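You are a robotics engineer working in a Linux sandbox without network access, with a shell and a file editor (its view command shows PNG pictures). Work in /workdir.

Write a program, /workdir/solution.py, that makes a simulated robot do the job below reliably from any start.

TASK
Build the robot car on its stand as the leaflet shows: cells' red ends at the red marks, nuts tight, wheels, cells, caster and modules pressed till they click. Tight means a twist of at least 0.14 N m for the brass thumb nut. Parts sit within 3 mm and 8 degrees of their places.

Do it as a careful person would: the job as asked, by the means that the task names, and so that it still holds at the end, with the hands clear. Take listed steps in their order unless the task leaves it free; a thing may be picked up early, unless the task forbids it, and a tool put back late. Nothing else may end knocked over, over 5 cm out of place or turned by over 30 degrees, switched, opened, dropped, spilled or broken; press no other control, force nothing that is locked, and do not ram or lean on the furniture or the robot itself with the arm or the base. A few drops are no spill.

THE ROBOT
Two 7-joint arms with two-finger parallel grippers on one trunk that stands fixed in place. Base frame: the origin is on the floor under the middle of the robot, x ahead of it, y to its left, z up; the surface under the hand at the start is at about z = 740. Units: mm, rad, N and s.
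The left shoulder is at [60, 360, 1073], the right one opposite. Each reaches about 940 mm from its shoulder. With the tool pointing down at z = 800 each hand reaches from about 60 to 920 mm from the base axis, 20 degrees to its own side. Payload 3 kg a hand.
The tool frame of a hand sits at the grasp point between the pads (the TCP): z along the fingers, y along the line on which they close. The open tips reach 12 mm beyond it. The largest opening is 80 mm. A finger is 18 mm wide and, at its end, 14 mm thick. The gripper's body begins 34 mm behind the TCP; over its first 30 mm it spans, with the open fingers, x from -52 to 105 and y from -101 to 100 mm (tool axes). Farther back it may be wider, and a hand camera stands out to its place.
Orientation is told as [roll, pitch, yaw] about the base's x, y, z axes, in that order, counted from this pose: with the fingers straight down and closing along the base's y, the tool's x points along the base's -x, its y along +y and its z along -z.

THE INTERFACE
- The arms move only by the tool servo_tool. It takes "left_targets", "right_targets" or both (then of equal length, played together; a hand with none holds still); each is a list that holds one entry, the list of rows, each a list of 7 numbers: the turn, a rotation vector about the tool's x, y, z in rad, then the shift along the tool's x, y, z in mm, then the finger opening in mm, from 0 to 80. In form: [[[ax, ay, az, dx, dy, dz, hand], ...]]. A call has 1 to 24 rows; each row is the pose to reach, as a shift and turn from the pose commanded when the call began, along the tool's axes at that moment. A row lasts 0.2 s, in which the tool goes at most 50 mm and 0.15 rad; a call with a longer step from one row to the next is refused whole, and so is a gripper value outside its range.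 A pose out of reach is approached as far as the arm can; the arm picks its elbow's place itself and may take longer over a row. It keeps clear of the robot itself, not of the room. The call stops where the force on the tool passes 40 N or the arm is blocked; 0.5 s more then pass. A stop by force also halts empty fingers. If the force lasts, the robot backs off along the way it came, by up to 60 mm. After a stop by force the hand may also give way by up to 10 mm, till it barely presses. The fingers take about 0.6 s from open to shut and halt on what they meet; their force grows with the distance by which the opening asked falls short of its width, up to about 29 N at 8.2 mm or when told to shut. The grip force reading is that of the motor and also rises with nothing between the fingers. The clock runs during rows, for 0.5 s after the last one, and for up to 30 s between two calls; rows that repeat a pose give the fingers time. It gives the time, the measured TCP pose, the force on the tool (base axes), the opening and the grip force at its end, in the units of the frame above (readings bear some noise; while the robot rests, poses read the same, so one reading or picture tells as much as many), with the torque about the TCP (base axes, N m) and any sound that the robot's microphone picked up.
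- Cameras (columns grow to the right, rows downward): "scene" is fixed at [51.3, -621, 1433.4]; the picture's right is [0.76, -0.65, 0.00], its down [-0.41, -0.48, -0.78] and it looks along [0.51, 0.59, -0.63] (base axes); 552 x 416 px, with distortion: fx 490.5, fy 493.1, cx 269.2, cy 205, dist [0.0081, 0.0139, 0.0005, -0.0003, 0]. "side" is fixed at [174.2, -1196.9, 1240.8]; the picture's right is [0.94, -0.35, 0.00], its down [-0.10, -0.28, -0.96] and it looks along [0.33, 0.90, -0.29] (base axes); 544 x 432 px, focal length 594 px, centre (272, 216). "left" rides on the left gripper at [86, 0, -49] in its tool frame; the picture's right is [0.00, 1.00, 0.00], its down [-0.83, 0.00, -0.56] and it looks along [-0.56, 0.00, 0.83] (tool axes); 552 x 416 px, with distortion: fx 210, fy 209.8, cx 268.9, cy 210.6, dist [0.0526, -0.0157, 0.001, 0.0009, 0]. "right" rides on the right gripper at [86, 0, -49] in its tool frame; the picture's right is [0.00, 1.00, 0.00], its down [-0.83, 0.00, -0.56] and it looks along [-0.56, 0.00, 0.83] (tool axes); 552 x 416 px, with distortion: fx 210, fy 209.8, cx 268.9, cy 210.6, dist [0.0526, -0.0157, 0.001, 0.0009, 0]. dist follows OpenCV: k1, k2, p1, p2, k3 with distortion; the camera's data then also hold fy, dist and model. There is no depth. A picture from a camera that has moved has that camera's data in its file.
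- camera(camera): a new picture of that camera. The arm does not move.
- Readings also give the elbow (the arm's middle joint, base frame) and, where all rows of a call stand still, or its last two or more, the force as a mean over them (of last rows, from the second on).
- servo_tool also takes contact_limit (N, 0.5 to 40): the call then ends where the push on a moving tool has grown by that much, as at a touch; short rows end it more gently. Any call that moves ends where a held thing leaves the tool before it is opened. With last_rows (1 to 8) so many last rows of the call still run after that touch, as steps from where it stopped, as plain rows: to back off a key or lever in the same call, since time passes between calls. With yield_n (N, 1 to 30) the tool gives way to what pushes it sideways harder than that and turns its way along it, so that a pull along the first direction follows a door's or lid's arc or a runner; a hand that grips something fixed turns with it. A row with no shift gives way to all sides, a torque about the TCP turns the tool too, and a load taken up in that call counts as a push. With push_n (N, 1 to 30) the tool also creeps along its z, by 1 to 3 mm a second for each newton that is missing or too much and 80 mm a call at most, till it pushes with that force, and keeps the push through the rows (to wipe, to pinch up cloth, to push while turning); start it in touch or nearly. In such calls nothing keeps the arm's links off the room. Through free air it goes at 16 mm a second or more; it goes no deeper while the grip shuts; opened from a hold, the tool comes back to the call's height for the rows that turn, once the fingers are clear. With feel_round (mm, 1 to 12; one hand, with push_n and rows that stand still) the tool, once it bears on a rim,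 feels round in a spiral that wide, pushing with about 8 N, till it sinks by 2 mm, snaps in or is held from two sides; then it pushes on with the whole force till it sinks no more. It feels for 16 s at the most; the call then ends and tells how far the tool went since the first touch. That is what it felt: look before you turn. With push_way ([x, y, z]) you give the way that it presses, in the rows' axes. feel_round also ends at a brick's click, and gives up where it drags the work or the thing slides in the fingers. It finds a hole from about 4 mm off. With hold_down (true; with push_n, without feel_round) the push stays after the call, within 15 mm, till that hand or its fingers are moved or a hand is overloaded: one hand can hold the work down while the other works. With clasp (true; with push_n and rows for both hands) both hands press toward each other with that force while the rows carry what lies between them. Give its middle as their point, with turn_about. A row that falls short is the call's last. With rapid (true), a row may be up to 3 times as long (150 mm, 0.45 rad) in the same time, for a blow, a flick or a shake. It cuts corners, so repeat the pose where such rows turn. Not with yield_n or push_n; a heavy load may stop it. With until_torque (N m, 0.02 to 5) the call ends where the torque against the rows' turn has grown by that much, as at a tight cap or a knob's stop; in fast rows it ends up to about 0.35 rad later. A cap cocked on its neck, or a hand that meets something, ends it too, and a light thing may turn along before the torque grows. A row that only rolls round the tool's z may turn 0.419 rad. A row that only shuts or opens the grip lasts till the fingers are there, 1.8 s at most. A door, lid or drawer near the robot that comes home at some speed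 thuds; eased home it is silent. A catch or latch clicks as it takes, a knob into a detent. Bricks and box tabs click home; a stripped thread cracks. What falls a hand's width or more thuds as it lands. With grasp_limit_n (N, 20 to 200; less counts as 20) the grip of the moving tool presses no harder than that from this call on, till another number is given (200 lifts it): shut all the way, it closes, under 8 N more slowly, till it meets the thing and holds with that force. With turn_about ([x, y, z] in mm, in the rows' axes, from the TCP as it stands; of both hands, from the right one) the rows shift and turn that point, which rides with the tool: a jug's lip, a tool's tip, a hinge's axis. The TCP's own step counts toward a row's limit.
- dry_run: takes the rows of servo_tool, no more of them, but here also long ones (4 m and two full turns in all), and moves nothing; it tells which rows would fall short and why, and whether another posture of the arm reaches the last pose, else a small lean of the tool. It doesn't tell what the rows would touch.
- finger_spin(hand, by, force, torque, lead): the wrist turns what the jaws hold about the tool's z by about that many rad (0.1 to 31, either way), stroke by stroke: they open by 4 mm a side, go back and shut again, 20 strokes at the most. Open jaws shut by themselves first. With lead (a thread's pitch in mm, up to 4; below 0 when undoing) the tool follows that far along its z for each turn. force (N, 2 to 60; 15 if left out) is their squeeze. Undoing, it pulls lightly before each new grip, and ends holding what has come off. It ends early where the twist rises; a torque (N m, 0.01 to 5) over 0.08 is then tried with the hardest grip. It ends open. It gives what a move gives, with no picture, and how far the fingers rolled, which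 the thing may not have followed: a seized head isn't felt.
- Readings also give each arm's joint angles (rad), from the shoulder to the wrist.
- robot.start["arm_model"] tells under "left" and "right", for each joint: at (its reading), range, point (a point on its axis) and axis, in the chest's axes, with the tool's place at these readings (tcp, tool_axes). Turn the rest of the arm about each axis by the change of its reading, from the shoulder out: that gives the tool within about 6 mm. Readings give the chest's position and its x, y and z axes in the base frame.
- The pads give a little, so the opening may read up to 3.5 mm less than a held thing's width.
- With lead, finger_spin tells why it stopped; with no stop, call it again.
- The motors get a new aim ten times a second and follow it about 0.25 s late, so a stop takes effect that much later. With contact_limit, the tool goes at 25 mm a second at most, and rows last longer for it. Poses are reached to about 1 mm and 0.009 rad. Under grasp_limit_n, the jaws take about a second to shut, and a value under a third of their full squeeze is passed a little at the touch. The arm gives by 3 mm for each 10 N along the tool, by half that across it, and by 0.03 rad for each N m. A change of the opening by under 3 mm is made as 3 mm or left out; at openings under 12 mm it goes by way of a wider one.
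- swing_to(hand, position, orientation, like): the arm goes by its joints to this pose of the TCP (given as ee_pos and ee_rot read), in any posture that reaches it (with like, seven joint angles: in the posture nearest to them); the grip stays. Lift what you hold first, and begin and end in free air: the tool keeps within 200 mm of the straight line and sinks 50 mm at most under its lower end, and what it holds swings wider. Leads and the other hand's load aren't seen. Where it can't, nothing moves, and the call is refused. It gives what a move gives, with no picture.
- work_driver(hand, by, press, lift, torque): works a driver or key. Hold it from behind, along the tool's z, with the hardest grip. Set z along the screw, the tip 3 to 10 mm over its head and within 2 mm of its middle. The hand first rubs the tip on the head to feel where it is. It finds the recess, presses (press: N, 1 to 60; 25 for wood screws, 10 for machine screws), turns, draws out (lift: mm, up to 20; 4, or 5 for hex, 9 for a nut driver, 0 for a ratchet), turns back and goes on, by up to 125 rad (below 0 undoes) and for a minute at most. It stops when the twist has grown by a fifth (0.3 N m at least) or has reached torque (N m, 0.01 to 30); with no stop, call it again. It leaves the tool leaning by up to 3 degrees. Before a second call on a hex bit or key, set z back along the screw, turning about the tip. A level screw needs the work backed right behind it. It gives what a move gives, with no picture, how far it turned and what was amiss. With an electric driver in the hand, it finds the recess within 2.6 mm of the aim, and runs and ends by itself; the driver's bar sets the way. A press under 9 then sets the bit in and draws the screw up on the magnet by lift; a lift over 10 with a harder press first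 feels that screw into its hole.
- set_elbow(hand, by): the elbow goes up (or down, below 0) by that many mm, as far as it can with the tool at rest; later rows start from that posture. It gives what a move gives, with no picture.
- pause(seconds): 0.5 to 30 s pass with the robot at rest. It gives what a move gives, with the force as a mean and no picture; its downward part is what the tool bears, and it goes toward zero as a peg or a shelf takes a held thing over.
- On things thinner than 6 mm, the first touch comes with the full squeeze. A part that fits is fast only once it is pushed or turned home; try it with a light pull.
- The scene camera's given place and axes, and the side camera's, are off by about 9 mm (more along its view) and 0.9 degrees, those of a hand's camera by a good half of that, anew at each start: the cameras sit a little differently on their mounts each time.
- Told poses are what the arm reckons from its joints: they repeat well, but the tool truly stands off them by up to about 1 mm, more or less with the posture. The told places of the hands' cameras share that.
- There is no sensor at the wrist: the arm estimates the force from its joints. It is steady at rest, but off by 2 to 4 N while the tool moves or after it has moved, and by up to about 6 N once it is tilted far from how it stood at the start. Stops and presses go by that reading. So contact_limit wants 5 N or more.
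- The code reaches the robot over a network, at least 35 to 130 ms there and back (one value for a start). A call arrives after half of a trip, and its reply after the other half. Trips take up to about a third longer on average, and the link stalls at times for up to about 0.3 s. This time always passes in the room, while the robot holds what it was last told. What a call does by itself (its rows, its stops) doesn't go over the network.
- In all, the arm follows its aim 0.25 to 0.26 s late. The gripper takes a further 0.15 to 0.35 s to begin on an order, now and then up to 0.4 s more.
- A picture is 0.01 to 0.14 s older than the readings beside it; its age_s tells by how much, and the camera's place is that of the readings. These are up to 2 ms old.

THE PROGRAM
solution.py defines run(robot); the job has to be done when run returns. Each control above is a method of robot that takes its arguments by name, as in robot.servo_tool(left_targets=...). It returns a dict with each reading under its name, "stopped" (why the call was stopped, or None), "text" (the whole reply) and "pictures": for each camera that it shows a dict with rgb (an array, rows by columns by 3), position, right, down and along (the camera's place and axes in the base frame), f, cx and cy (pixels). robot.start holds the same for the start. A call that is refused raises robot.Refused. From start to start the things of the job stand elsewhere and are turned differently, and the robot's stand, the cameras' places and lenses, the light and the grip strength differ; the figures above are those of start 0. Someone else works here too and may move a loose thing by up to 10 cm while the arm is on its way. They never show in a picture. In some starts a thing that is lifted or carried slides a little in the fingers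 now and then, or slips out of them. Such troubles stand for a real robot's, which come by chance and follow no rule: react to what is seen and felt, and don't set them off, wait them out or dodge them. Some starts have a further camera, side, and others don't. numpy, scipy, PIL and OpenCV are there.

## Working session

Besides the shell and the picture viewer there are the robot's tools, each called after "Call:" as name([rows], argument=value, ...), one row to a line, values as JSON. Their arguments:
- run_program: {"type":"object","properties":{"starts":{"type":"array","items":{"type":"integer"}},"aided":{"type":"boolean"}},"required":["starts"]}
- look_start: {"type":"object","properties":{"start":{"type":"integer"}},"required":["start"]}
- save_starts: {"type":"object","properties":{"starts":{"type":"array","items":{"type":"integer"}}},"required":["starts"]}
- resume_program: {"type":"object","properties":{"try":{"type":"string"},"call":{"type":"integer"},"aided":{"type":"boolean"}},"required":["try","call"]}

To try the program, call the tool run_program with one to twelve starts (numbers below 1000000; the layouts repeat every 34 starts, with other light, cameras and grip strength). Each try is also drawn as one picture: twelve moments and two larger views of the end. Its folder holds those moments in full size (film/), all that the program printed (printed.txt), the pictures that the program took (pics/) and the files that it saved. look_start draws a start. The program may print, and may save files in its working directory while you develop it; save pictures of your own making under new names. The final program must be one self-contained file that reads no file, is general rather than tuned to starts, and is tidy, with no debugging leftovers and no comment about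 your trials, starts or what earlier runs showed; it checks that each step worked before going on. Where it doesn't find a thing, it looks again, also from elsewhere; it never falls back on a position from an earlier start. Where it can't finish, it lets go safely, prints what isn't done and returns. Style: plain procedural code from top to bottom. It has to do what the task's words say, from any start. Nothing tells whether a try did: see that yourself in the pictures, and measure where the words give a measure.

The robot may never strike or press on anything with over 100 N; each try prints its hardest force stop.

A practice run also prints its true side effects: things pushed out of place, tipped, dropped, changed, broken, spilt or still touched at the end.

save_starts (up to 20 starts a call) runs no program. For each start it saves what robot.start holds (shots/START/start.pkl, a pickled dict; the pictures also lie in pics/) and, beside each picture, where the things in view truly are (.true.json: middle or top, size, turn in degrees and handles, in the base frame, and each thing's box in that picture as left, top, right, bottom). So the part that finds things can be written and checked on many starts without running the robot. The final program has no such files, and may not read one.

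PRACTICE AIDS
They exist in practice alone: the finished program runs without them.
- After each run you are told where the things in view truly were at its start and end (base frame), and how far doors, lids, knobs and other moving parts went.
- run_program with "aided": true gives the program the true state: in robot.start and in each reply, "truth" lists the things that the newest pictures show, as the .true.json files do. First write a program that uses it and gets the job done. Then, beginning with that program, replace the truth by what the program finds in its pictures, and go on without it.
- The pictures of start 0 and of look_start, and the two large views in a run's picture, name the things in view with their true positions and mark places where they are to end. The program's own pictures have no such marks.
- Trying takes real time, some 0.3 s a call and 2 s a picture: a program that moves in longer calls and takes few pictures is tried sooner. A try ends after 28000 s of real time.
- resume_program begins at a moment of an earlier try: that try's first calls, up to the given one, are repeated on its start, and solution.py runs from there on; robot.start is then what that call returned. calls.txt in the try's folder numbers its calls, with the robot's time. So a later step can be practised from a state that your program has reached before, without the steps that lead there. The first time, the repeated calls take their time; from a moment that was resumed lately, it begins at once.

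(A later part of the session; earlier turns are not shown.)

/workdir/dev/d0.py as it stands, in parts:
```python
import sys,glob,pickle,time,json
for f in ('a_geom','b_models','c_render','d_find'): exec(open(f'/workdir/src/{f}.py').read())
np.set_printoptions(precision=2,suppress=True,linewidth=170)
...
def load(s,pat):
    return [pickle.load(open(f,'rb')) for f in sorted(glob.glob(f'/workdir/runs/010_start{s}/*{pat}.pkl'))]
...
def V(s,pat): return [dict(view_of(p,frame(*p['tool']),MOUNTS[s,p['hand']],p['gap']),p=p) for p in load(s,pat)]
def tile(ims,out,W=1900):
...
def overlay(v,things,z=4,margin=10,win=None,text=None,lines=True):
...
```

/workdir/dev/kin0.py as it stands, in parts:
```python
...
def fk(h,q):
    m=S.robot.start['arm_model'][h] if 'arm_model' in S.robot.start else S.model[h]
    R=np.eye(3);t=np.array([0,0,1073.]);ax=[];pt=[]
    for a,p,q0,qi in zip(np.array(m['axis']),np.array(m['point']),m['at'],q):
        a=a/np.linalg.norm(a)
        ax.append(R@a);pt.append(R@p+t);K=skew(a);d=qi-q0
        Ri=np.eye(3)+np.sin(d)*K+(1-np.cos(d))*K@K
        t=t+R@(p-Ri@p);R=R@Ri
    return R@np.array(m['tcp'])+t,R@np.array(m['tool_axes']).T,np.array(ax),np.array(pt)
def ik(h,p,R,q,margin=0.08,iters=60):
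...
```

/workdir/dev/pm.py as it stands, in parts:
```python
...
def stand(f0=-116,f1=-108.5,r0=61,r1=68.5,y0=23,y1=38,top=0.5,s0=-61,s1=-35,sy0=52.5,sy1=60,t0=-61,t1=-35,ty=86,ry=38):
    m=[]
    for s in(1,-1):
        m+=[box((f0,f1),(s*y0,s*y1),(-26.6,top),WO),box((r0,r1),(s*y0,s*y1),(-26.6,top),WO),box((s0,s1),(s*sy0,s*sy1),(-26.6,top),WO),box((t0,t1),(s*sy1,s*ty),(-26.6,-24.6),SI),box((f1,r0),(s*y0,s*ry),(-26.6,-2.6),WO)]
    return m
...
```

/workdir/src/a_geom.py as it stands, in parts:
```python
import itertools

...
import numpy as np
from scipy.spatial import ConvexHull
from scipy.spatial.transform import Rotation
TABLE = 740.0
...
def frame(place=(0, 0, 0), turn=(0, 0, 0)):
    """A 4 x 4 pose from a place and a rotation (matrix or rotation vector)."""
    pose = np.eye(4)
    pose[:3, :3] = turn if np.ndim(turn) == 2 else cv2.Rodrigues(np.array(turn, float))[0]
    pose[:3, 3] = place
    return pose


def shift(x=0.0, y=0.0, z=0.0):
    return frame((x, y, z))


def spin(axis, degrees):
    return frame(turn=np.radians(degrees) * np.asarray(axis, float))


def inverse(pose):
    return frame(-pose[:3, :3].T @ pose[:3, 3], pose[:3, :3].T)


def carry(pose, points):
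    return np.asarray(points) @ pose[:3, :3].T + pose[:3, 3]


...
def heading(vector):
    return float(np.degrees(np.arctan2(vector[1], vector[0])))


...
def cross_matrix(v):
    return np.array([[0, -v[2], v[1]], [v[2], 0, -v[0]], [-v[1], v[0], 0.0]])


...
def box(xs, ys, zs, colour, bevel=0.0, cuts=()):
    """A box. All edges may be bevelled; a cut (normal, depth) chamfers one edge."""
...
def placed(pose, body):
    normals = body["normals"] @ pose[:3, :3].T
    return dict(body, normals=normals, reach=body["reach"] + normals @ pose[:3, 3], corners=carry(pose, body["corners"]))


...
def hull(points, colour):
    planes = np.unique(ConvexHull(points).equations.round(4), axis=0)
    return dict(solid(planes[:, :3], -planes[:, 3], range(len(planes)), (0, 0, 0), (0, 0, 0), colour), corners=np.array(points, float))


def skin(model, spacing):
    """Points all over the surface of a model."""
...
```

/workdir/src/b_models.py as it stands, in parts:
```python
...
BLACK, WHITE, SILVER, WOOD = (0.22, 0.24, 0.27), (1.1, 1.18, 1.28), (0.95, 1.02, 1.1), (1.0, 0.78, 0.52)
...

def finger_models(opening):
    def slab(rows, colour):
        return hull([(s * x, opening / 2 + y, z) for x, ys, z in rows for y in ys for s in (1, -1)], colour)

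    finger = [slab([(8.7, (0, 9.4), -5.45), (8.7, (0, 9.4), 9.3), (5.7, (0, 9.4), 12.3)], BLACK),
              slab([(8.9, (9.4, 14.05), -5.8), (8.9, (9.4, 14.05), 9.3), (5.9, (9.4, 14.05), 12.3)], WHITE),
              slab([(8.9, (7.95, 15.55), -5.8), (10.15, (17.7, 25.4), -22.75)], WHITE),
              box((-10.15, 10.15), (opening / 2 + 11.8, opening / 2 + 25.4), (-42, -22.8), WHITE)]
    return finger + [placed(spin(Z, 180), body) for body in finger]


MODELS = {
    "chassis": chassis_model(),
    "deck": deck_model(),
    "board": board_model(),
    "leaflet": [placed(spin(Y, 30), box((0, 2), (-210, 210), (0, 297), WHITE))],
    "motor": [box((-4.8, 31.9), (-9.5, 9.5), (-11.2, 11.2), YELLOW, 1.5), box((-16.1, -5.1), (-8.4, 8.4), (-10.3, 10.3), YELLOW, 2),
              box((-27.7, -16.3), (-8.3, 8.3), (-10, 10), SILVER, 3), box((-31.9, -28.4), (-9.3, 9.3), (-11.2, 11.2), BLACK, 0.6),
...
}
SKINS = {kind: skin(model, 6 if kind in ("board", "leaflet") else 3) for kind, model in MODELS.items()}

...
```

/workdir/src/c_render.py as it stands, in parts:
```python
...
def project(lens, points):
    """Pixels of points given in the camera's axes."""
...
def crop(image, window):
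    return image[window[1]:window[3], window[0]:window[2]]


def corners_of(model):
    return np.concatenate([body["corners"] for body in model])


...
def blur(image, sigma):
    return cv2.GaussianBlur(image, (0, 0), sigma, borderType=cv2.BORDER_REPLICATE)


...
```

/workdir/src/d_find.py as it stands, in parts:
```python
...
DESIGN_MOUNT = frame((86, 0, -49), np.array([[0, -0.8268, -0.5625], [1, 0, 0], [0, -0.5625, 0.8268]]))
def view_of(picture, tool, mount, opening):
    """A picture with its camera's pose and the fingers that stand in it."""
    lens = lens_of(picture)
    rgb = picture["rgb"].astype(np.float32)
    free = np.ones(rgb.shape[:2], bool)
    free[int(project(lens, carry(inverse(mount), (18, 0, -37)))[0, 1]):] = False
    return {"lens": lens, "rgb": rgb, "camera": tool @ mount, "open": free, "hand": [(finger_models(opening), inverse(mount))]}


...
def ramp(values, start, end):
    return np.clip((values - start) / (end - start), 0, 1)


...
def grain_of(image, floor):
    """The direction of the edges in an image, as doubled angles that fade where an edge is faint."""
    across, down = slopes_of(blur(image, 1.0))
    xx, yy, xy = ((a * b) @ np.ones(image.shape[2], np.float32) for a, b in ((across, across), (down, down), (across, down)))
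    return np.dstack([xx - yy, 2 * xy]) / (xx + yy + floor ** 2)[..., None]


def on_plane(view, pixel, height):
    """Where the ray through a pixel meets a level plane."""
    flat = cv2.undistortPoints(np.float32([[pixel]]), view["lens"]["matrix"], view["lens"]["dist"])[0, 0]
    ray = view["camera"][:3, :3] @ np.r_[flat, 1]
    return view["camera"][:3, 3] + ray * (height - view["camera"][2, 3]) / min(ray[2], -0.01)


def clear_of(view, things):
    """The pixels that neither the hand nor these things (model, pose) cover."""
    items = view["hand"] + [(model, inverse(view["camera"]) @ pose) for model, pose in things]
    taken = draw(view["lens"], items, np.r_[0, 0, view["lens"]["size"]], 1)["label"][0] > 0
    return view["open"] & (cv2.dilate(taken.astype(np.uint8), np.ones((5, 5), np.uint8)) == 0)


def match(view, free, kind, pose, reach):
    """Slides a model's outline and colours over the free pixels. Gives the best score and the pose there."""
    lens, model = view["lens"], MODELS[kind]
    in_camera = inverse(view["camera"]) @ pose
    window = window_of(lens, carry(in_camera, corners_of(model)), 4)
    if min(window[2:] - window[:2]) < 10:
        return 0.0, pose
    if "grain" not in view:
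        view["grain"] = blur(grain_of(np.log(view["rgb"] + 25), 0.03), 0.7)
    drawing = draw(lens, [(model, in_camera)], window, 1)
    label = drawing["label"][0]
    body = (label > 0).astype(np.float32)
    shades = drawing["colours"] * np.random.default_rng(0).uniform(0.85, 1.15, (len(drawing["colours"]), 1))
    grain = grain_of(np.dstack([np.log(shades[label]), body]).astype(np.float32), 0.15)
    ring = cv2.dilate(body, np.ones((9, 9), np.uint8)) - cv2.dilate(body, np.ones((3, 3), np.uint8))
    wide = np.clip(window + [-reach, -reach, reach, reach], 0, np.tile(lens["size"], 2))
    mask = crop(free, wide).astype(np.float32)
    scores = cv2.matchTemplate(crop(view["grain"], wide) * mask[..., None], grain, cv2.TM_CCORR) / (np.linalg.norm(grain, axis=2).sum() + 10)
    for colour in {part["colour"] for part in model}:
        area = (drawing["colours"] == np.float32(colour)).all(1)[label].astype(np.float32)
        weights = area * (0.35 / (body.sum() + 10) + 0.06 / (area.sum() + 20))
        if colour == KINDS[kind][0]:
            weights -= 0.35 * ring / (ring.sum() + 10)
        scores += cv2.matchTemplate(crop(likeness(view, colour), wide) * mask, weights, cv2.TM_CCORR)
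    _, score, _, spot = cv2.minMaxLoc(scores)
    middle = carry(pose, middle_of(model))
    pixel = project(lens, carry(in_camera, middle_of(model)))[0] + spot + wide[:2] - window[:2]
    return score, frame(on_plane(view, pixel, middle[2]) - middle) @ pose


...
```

View /workdir/v/a.png

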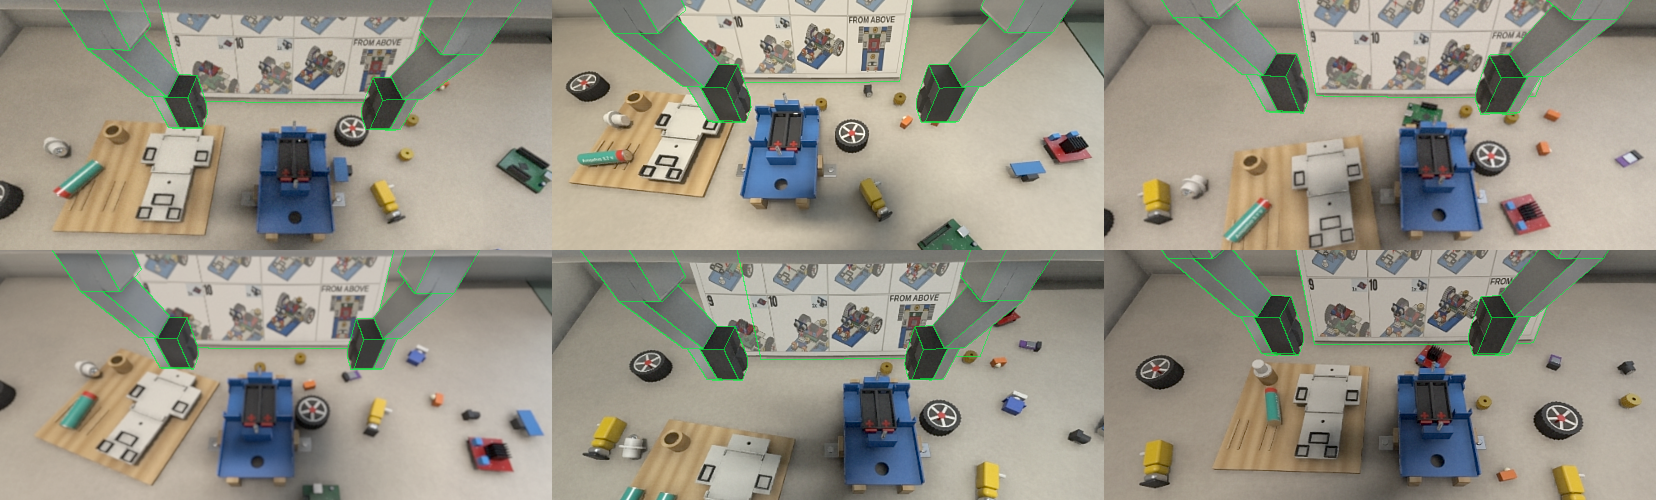

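```bash
cd /workdir; export OMP_NUM_THREADS=1 OPENBLAS_NUM_THREADS=1
python - <<'E'
s=open('src/b_models.py').read()
s=s.replace('''    "leaflet": [placed(spin(Y, 30), box((0, 2), (-210, 210), (0, 297), WHITE))],
''','''    "leaflet": [hull([(x, y, z) for x, z in ((0, 0), (150, 260), (170, 0)) for y in (-212, 212)], WHITE)],
''')
s=s.replace('skin(model, 6 if kind in ("board", "leaflet") else 3)','skin(model, 8 if kind in ("board", "leaflet") else 3)')
open('src/b_models.py','w').write(s)
s=open('src/d_find.py').read()
s=s.replace('''    if "grain" not in view:
        view["grain"] = blur(grain_of(np.log(view["rgb"] + 25), 0.03), 0.7)
''','')
s=s.replace('crop(view["grain"], wide)','crop(grain_in(view), wide)')
s=s.replace('''def on_plane(''','''def grain_in(view):
    if "grain" not in view:
        view["grain"] = blur(grain_of(np.log(view["rgb"] + 25), 0.03), 0.7)
    return view["grain"]


def on_plane(''')
s+='''

def line_strength(views, frees, pose, start, end):
    """How clearly the views show an edge along a line."""
    total = 0.0
    for view, free in zip(views, frees):
        pixels = project(view["lens"], carry(inverse(view["camera"]) @ pose, np.linspace(start, end, 80)))
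        way = np.gradient(pixels[:, 0] + 1j * pixels[:, 1])
        columns, rows = np.clip(pixels.round().astype(int), 0, view["lens"]["size"] - 1).T
        grain = grain_in(view)[rows, columns] @ [1, 1j]
        total -= np.mean((grain * np.exp(-2j * np.angle(way))).real * free[rows, columns] * (np.abs(pixels[:, 0] - columns) < 1))
    return total


def find_leaflet(views, frees, car):
    """The leaflet leans behind the car: finds the line of its foot, then its two sides."""
    feet = [shift(car[0, 3] + x, car[1, 3], TABLE) @ spin(Z, yaw) for x in range(110, 210, 2) for yaw in range(-6, 7)]
    strengths = np.array([line_strength(views, frees, foot, (0, -200, 0), (0, 200, 0)) for foot in feet])
    first = np.argmax(strengths > 0.7 * strengths.max())
    foot = feet[first + strengths[first:first + 30].argmax()]
    edges = [((0, -212, 0), (0, 212, 0), 4), ((0, 212, 0), (60, 212, 104), 1), ((0, -212, 0), (60, -212, 104), 1)]
    return max((foot @ shift(y=y) for y in range(-150, 151, 2)),
               key=lambda pose: sum(weight * line_strength(views, frees, pose, start, end) for start, end, weight in edges))
'''
open('src/d_find.py','w').write(s)
E
cd dev; cat > t16.py <<'E'
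from d0 import *
ims=[]
for s in range(12):
    th=pickle.load(open(f'things{s}.pkl','rb'));car=dict(th)['chassis'];Vs=V(s,'survey');Vs=[Vs[k] for k in(2,3,4,6)];t=time.time()
    T=find_leaflet(Vs,[clear_of(v,[(MODELS['chassis'],car)]) for v in Vs],car);print(s,(T[:2,3]-car[:2,3]).round(),round(heading(T[:3,0])),round(time.time()-t,1),end='; ')
    pickle.dump(T,open(f'leaf{s}.pkl','wb'))
    if s in(4,6,9,10,11,8): ims.append(overlay(Vs[2],[(MODELS['leaflet'],T)],1,win=np.array([0,230,552,416])))
tile(ims,'a',1700)
E
python t16.py
```

```text
0 [160.   0.] 0 0.6; 1 [158.   0.] 0 0.6; 2 [160.   0.] 0 0.5; 3 [160.   0.] 0 0.5; 4 [143.  76.] 1 0.5; 5 [160.   0.] 0 0.5; 6 [140.  -2.] -1 0.6; 7 [160.   0.] 0 0.5; 8 [158.   0.] 0 0.6; 9 [156.  30.] 0 0.5; 10 [150. -14.] 0 0.5; 11 [149.  34.] -1 0.5; 
```

View /workdir/v/a.png

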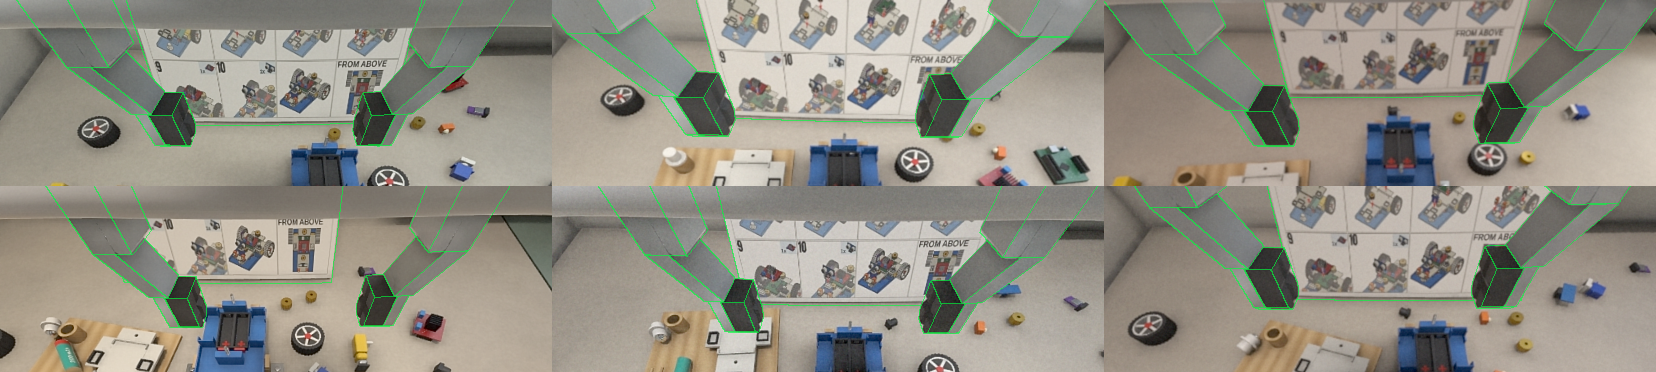

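```bash
cd /workdir; export OMP_NUM_THREADS=1 OPENBLAS_NUM_THREADS=1
cat > src/e_arm.py <<'E'


# ---------------------------------------------------------------- the arms and the room they need

HAND = [box((-32, 32), (-103, 103), (-110, -34), WHITE, 6), box((-52, -27), (-45, 45), (-90, -45), WHITE),
        hull([(x, y, z) for x, z in ((93, -47), (106, -65), (85, -105), (30, -105), (30, -60)) for y in (-46, 46)], WHITE)]
HAND_SKIN = np.r_[skin(HAND[:2], 25), HAND[2]["corners"], skin(HAND[2:], 25)]
TIP_CORNERS = np.array([(s * x, y, z) for x, z in ((5.9, 12.3), (8.9, 9.3), (10.2, -23)) for s in (1, -1) for y in (-1, 1)])
LINK_RADII = np.array([78, 65, 62, 65, 55, 55, 56, 48, 50, 50])


def arm_from(start, side):
    model = start["arm_model"][side]
    chest = frame(start["chest position"], np.array(start["chest axes"]).T)
    axes = np.array(model["axis"]) @ chest[:3, :3].T
    return {"side": side, "sign": 1 if side == "left" else -1, "at": np.array(model["at"]), "range": np.array(model["range"]).T,
            "axes": axes / np.linalg.norm(axes, axis=1, keepdims=True), "points": carry(chest, model["point"]),
            "tool at": chest @ frame(model["tcp"], np.array(model["tool_axes"]).T), "mount": DESIGN_MOUNT, "opening": 80.0, "load": None}


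def chain(arm, joints):
    """The tool's poses and the joints' axes and points, for rows of joint angles."""
    poses = np.tile(np.eye(4), (len(joints), 1, 1))
    turn, axes, points = poses[:, :3, :3], [], []
    for axis, point, change in zip(arm["axes"], arm["points"], (joints - arm["at"]).T[..., None, None]):
        axes.append(turn @ axis)
        points.append(turn @ point + poses[:, :3, 3])
        across = cross_matrix(axis)
        turn[:] = turn @ (np.eye(3) + np.sin(change) * across + (1 - np.cos(change)) * (across @ across))
        poses[:, :3, 3] = points[-1] - turn @ point
    return poses @ arm["tool at"], np.stack(axes, 1), np.stack(points, 1)


def solve_joints(arm, tools, joints):
    """Joint angles for tool poses, from these first guesses, and which of them were reached."""
    low, high = arm["range"][0] + 0.12, arm["range"][1] - 0.12
    low[3] = 0.62
    joints, going = np.clip(joints, low, high), np.arange(len(joints))
    for _ in range(30):
        poses, axes, points = chain(arm, joints[going])
        turns = Rotation.from_matrix(tools[going, :3, :3] @ poses[:, :3, :3].transpose(0, 2, 1)).as_rotvec()
        errors = np.c_[(tools[going, :3, 3] - poses[:, :3, 3]) / 300, turns]
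        slopes = np.concatenate([np.cross(axes, poses[:, None, :3, 3] - points) / 300, axes], 2)
        off = np.abs(errors).max(1) > 0.002
        going, errors, slopes = going[off], errors[off, :, None], slopes[off]
        if not len(going):
            break
        for _ in range(2):
            steps = (slopes @ np.linalg.solve(slopes.transpose(0, 2, 1) @ slopes + 0.001 * np.eye(6), errors))[..., 0]
            slopes[(joints[going] <= low) & (steps < 0) | (joints[going] >= high) & (steps > 0)] = 0
        joints[going] = np.clip(joints[going] + steps / np.maximum(1, np.abs(steps).max(1, keepdims=True) / 0.5), low, high)
    return joints, ~np.isin(np.arange(len(joints)), going)


def link_balls(arm, joints):
    """The middles of balls that wrap the arm from its elbow to its wrist."""
    tools, axes, points = chain(arm, joints)
    wrist, back, aside = points[:, 5], axes[:, 4] * arm["sign"], axes[:, 5]
    forearm = [wrist + along * back + out * aside for along, out in ((350, 0), (270, 0), (180, 45), (90, 75), (0, 55), (0, 0))]
    return np.stack([points[:, 3]] + forearm + [tools[:, :3, 3] - along * tools[:, :3, 2] for along in (245, 190, 130)], 1)


def depth_in(body, points):
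    return (points @ body["normals"].T - body["reach"]).max(-1)


def room_gaps(world, points):
    """How far points are from the leaflet and from the walls, the sill and the next bench, which lie fixed round the stand."""
    if "leaflet" not in world:
        return np.full(points.shape[:-1], 100.0)
    x, y, z = np.moveaxis(points - world["car"]["pose"][:3, 3], -1, 0)
    leaflet = depth_in(placed(world["leaflet"], MODELS["leaflet"][0]), points)
    return np.min([leaflet, 598 - y, 345 - x, np.maximum(300 - x, 20 - z), np.maximum(y + 620, 60 - x)], 0)


def cloud_of(things):
    return np.concatenate([np.full((1, 3), -999.0)] + [carry(thing["pose"], SKINS[thing["kind"]]) for thing in things])


def arm_gaps(world, arm, joints, cloud):
    """How far the arm's links stay from the room, the things and the other arm."""
    balls = link_balls(arm, joints)
    other = world["arms"]["left" if arm["side"] == "right" else "right"]
    others = np.r_[link_balls(other, other["joints"][None])[0], carry(other["tool"], [(0, -50, -50), (0, 50, -50), (50, 0, -60)])]
    gaps = [room_gaps(world, balls), balls[..., 2] - TABLE - 5, np.linalg.norm(balls[:, :, None] - others, axis=3).min(2) - 85]
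    low = balls[..., 2] < cloud[:, 2].max() + 100
    gaps.append(np.full(low.shape, 200.0))
    gaps[-1][low] = cKDTree(cloud[::5]).query(balls[low], distance_upper_bound=120)[0]
    return (np.min(gaps, 0) - LINK_RADII).min(1)


def tip_corners(opening):
    return TIP_CORNERS * (1, opening / 2 + 14, 1)


def table_gaps(tools, opening):
    """How far the hand stays above the table; its body needs more room than its fingertips."""
    heights = [(tools[:, 2, :3] @ points.T).min(1) for points in (tip_corners(opening), HAND_SKIN)]
    return np.minimum(heights[0], heights[1] - 2) + tools[:, 2, 3] - TABLE


def hand_gap(world, tool, opening, cloud, load=None):
    """How far the hand, and what it carries (kind, pose in the hand), stays from the room and from a cloud of points."""
    points = carry(inverse(tool), cloud)
    outline = carry(tool, np.r_[HAND_SKIN, tip_corners(opening)])
    gap = min(room_gaps(world, outline).min() - 5, 25)
    groups = [(finger_models(round(opening, 1)), 0), (HAND, 3)]
    if load:
        corners = carry(load[1], SKINS[load[0]])
        groups.append(([box(*zip(corners.min(0), corners.max(0)), WHITE)], 0))
        gap = min(gap, carry(tool, corners)[:, 2].min() - TABLE, room_gaps(world, carry(tool, corners[::20])).min())
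    for bodies, margin in groups:
        corners = corners_of(bodies)
        near = points[((points > corners.min(0) - gap - margin) & (points < corners.max(0) + gap + margin)).all(1)]
        gap = min([gap] + [depth_in(body, near).min() - margin for body in bodies if len(near)])
    return gap


def postures(world, arm, tools, cloud, rise=60):
    """For each tool pose: what the best posture costs (inf if none will do), and its joint angles when the tool has risen."""
    costs, risen = np.full(len(tools), np.inf), np.zeros((len(tools), 7))
    wrists = tools[:, :3, 3] - 210 * tools[:, :3, 2] - arm["points"][0]
    near = np.flatnonzero(np.linalg.norm(wrists, axis=1) < 808)
    if not len(near):
        return costs, risen
    seeds = np.array([(-0.35 * elbow, 0.4, elbow, 1.8, 0, 1.0, roll) for elbow in (0, 0.9, -0.9) for roll in (-2.6, -0.8, 1.0)])
    joints = seeds + np.multiply.outer(-arm["sign"] * np.arctan2(wrists[near, 1], wrists[near, 0]), np.eye(7)[0])[:, None]
    goals = np.repeat(tools[near], len(seeds), 0)
    joints, reached = solve_joints(arm, goals, joints.reshape(-1, 7))
    lifted, cost = joints.copy(), np.full(len(joints), np.inf)
    if reached.any():
        lifted[reached], good = solve_joints(arm, shift(z=rise) @ goals[reached], joints[reached])
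        gaps = np.minimum(*(arm_gaps(world, arm, rows[reached], cloud) for rows in (joints, lifted)))
        spare = np.minimum(joints - arm["range"][0], arm["range"][1] - joints)[reached]
        strain = 3 * ramp(spare, 0.5, 0.12).sum(1) + 4 * ramp(joints[reached, 3], 1.05, 0.62) + np.abs(joints[reached]) @ (0, 0, 1, 0, 0.4, 0, 0)
        cost[reached] = np.where(good & (gaps > 5), strain + 5 * ramp(gaps, 35, 5), np.inf)
    best = cost.reshape(len(near), -1).argmin(1) + len(seeds) * np.arange(len(near))
    costs[near], risen[near] = cost[best], lifted[best]
    return costs, risen


def swing_clear(world, arm, start, end, cloud):
    """Whether the arm can go by its joints from one posture to another."""
    joints = np.linspace(start, end, 4 + int(np.abs(end - start).max() / 0.07))
    tools = chain(arm, joints)[0]
    load = arm["load"] and (arm["load"]["kind"], arm["load"]["in hand"])
    gaps = np.min([arm_gaps(world, arm, joints, cloud) + 5, table_gaps(tools, arm["opening"]),
                   [hand_gap(world, tool, arm["opening"], cloud[::3], load) for tool in tools]], 0)
    along = np.linspace(0, 1, len(gaps))
    return (gaps >= np.minimum(18, np.minimum(gaps[0] - 2 + 40 * along, gaps[-1] - 2 + 40 * (1 - along)))).all()


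def route(world, arm, end, cloud):
    """Postures by which the arm can swing to a posture, or None."""
    start = arm["joints"]
    ways = [[end]]
    for height, inward in ((880, 0), (940, 0.1), (1000, 0.3), (1080, 0.5)):
        tools = chain(arm, np.array([start, end]))[0]
        tools[:, :2, 3] += inward * ((400, 200 * arm["sign"]) - tools[:, :2, 3])
        tools[:, 2, 3] = np.maximum(tools[:, 2, 3], height)
        raised, reached = solve_joints(arm, tools, np.array([start, end]))
        if reached.all():
            ways += [[raised[0], end], [raised[1], end], [*raised, end]]
    ready = np.array([-0.4, -0.2, 0, 2.2, 0, 1.0, 0]) * (-1, 1, 1, 1, 1, 1, 1)
    ways += [way[:1] + [ready] + way[1:] for way in ways if len(way) == 3]
    for way in ways:
        if all(swing_clear(world, arm, a, b, cloud) for a, b in zip([start] + way, way)):
            return way
    return None
E
sed -i 's/^import itertools$/import functools\nimport itertools/; s/from scipy.spatial import ConvexHull/from scipy.spatial import ConvexHull, cKDTree/' src/a_geom.py
sed -i 's/^def finger_models/@functools.cache\ndef finger_models/' src/b_models.py
sed -i 's/\[(finger_models(opening), inverse(mount))\]/[(finger_models(round(opening, 1)), inverse(mount))]/' src/d_find.py
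cd dev; sed -i "s/'d_find')/'d_find','e_arm')/" d0.py; cat >> d0.py <<'E'
def mkworld(s):
    st=pickle.load(open(f'/workdir/shots/{s}/start.pkl','rb'));arms={h:arm_from(st,h) for h in('left','right')}
    th=[{'kind':k,'pose':T,'state':'fixed' if k=='chassis' else 'loose'} for k,T in pickle.load(open(f'/workdir/dev/things{s}.pkl','rb'))]
    th.append({'kind':'board','pose':th[1]['pose'].copy(),'state':'fixed'})
    w={'arms':arms,'things':th,'car':th[0],'leaflet':pickle.load(open(f'/workdir/dev/leaf{s}.pkl','rb'))}
    for h,a in arms.items():
        a['tool']=frame((330,330*a['sign'],1080),np.diag([-1.,1,-1]));a['joints']=solve_joints(a,a['tool'][None],a['at'][None])[0][0]
    return w
E
python - <<'E'
from d0 import *
w=mkworld(5);cl=cloud_of(w['things']);print(len(cl))
for h,a in w['arms'].items():
    print(a['joints'],link_balls(a,a['at'][None])[0].round().tolist())
    for p in load(5,'chassis'):
        if p['hand']==h: print((chain(a,np.array([p['q']]))[0][0][:3,3]-p['tool'][0]),end='')
    T=np.array([shift(650,-100,800)@spin(Z,y)@spin(Y,180) for y in range(0,360,15)])
    t=time.time();c,q=postures(w,a,T,cl);print(c,time.time()-t)
    t=time.time();print([round(hand_gap(w,x,30,cl),1) for x in T],time.time()-t)
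    t=time.time();print(route(w,a,q[c.argmin()],cl),time.time()-t)
E
```

```text
40443
[ 0.06 -0.94  0.04  2.82  0.04  1.26  0.08] [[17.0, 353.0, 1397.0], [87.0, 333.0, 1449.0], [154.0, 319.0, 1406.0], [237.0, 347.0, 1358.0], [318.0, 361.0, 1310.0], [389.0, 325.0, 1262.0], [377.0, 271.0, 1262.0], [464.0, 253.0, 1300.0], [463.0, 253.0, 1245.0], [463.0, 253.0, 1185.0]]
[-0.77 -0.06 -0.84][0.07 0.67 0.61][-0.75 -0.21  0.05][0.9  0.7  0.12][0.06 0.01 0.03 0.   0.52 1.43 3.45 3.34 1.32 0.51 0.01 0.02 0.02 0.06 0.12 0.18 0.05 0.02 0.02 0.02 0.01 0.06 0.17 0.1 ] 0.043239593505859375
[np.float64(3.9), np.float64(3.5), np.float64(-0.5), np.float64(-1.2), np.float64(-1.2), np.float64(-1.1), np.float64(2.1), np.float64(3.7), np.float64(3.7), np.float64(4.9), np.float64(5.3), np.float64(3.9), np.float64(3.9), np.float64(3.5), np.float64(-0.5), np.float64(-1.2), np.float64(-1.2), np.float64(-1.1), np.float64(2.1), np.float64(3.7), np.float64(3.7), np.float64(4.9), np.float64(5.3), np.float64(3.9)] 0.13378667831420898
[array([ 0.66,  0.87,  0.  ,  1.29, -0.  ,  0.98,  1.45])] 0.04119133949279785
[ 0.16 -0.94 -0.04  2.82 -0.04  1.26  0.14] [[90.0, -342.0, 1398.0], [163.0, -312.0, 1439.0], [221.0, -290.0, 1388.0], [269.0, -223.0, 1331.0], [322.0, -170.0, 1273.0], [394.0, -163.0, 1215.0], [414.0, -214.0, 1215.0], [496.0, -182.0, 1253.0], [496.0, -182.0, 1198.0], [496.0, -182.0, 1138.0]]
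[ 0.17 -0.56  0.31][-0.42  0.13 -0.11][-0.51  0.18 -0.53][ 0.12  0.23 -0.15][0.1  0.15 0.01 0.07 0.03 0.01 0.05 0.03 0.16 0.11 0.06 0.02 0.02 0.06 0.49 0.96 2.04 2.36 1.15 0.51 0.07 0.03 0.01 0.05] 0.04593491554260254
[np.float64(3.9), np.float64(3.5), np.float64(-0.5), np.float64(-1.2), np.float64(-1.2), np.float64(-1.1), np.float64(2.1), np.float64(3.7), np.float64(3.7), np.float64(4.9), np.float64(5.3), np.float64(3.9), np.float64(3.9), np.float64(3.5), np.float64(-0.5), np.float64(-1.2), np.float64(-1.2), np.float64(-1.1), np.float64(2.1), np.float64(3.7), np.float64(3.7), np.float64(4.9), np.float64(5.3), np.float64(3.9)] 0.14716815948486328
[array([ 0.41,  0.56,  0.01,  1.85, -0.01,  0.73,  0.94])] 0.042053937911987305
```

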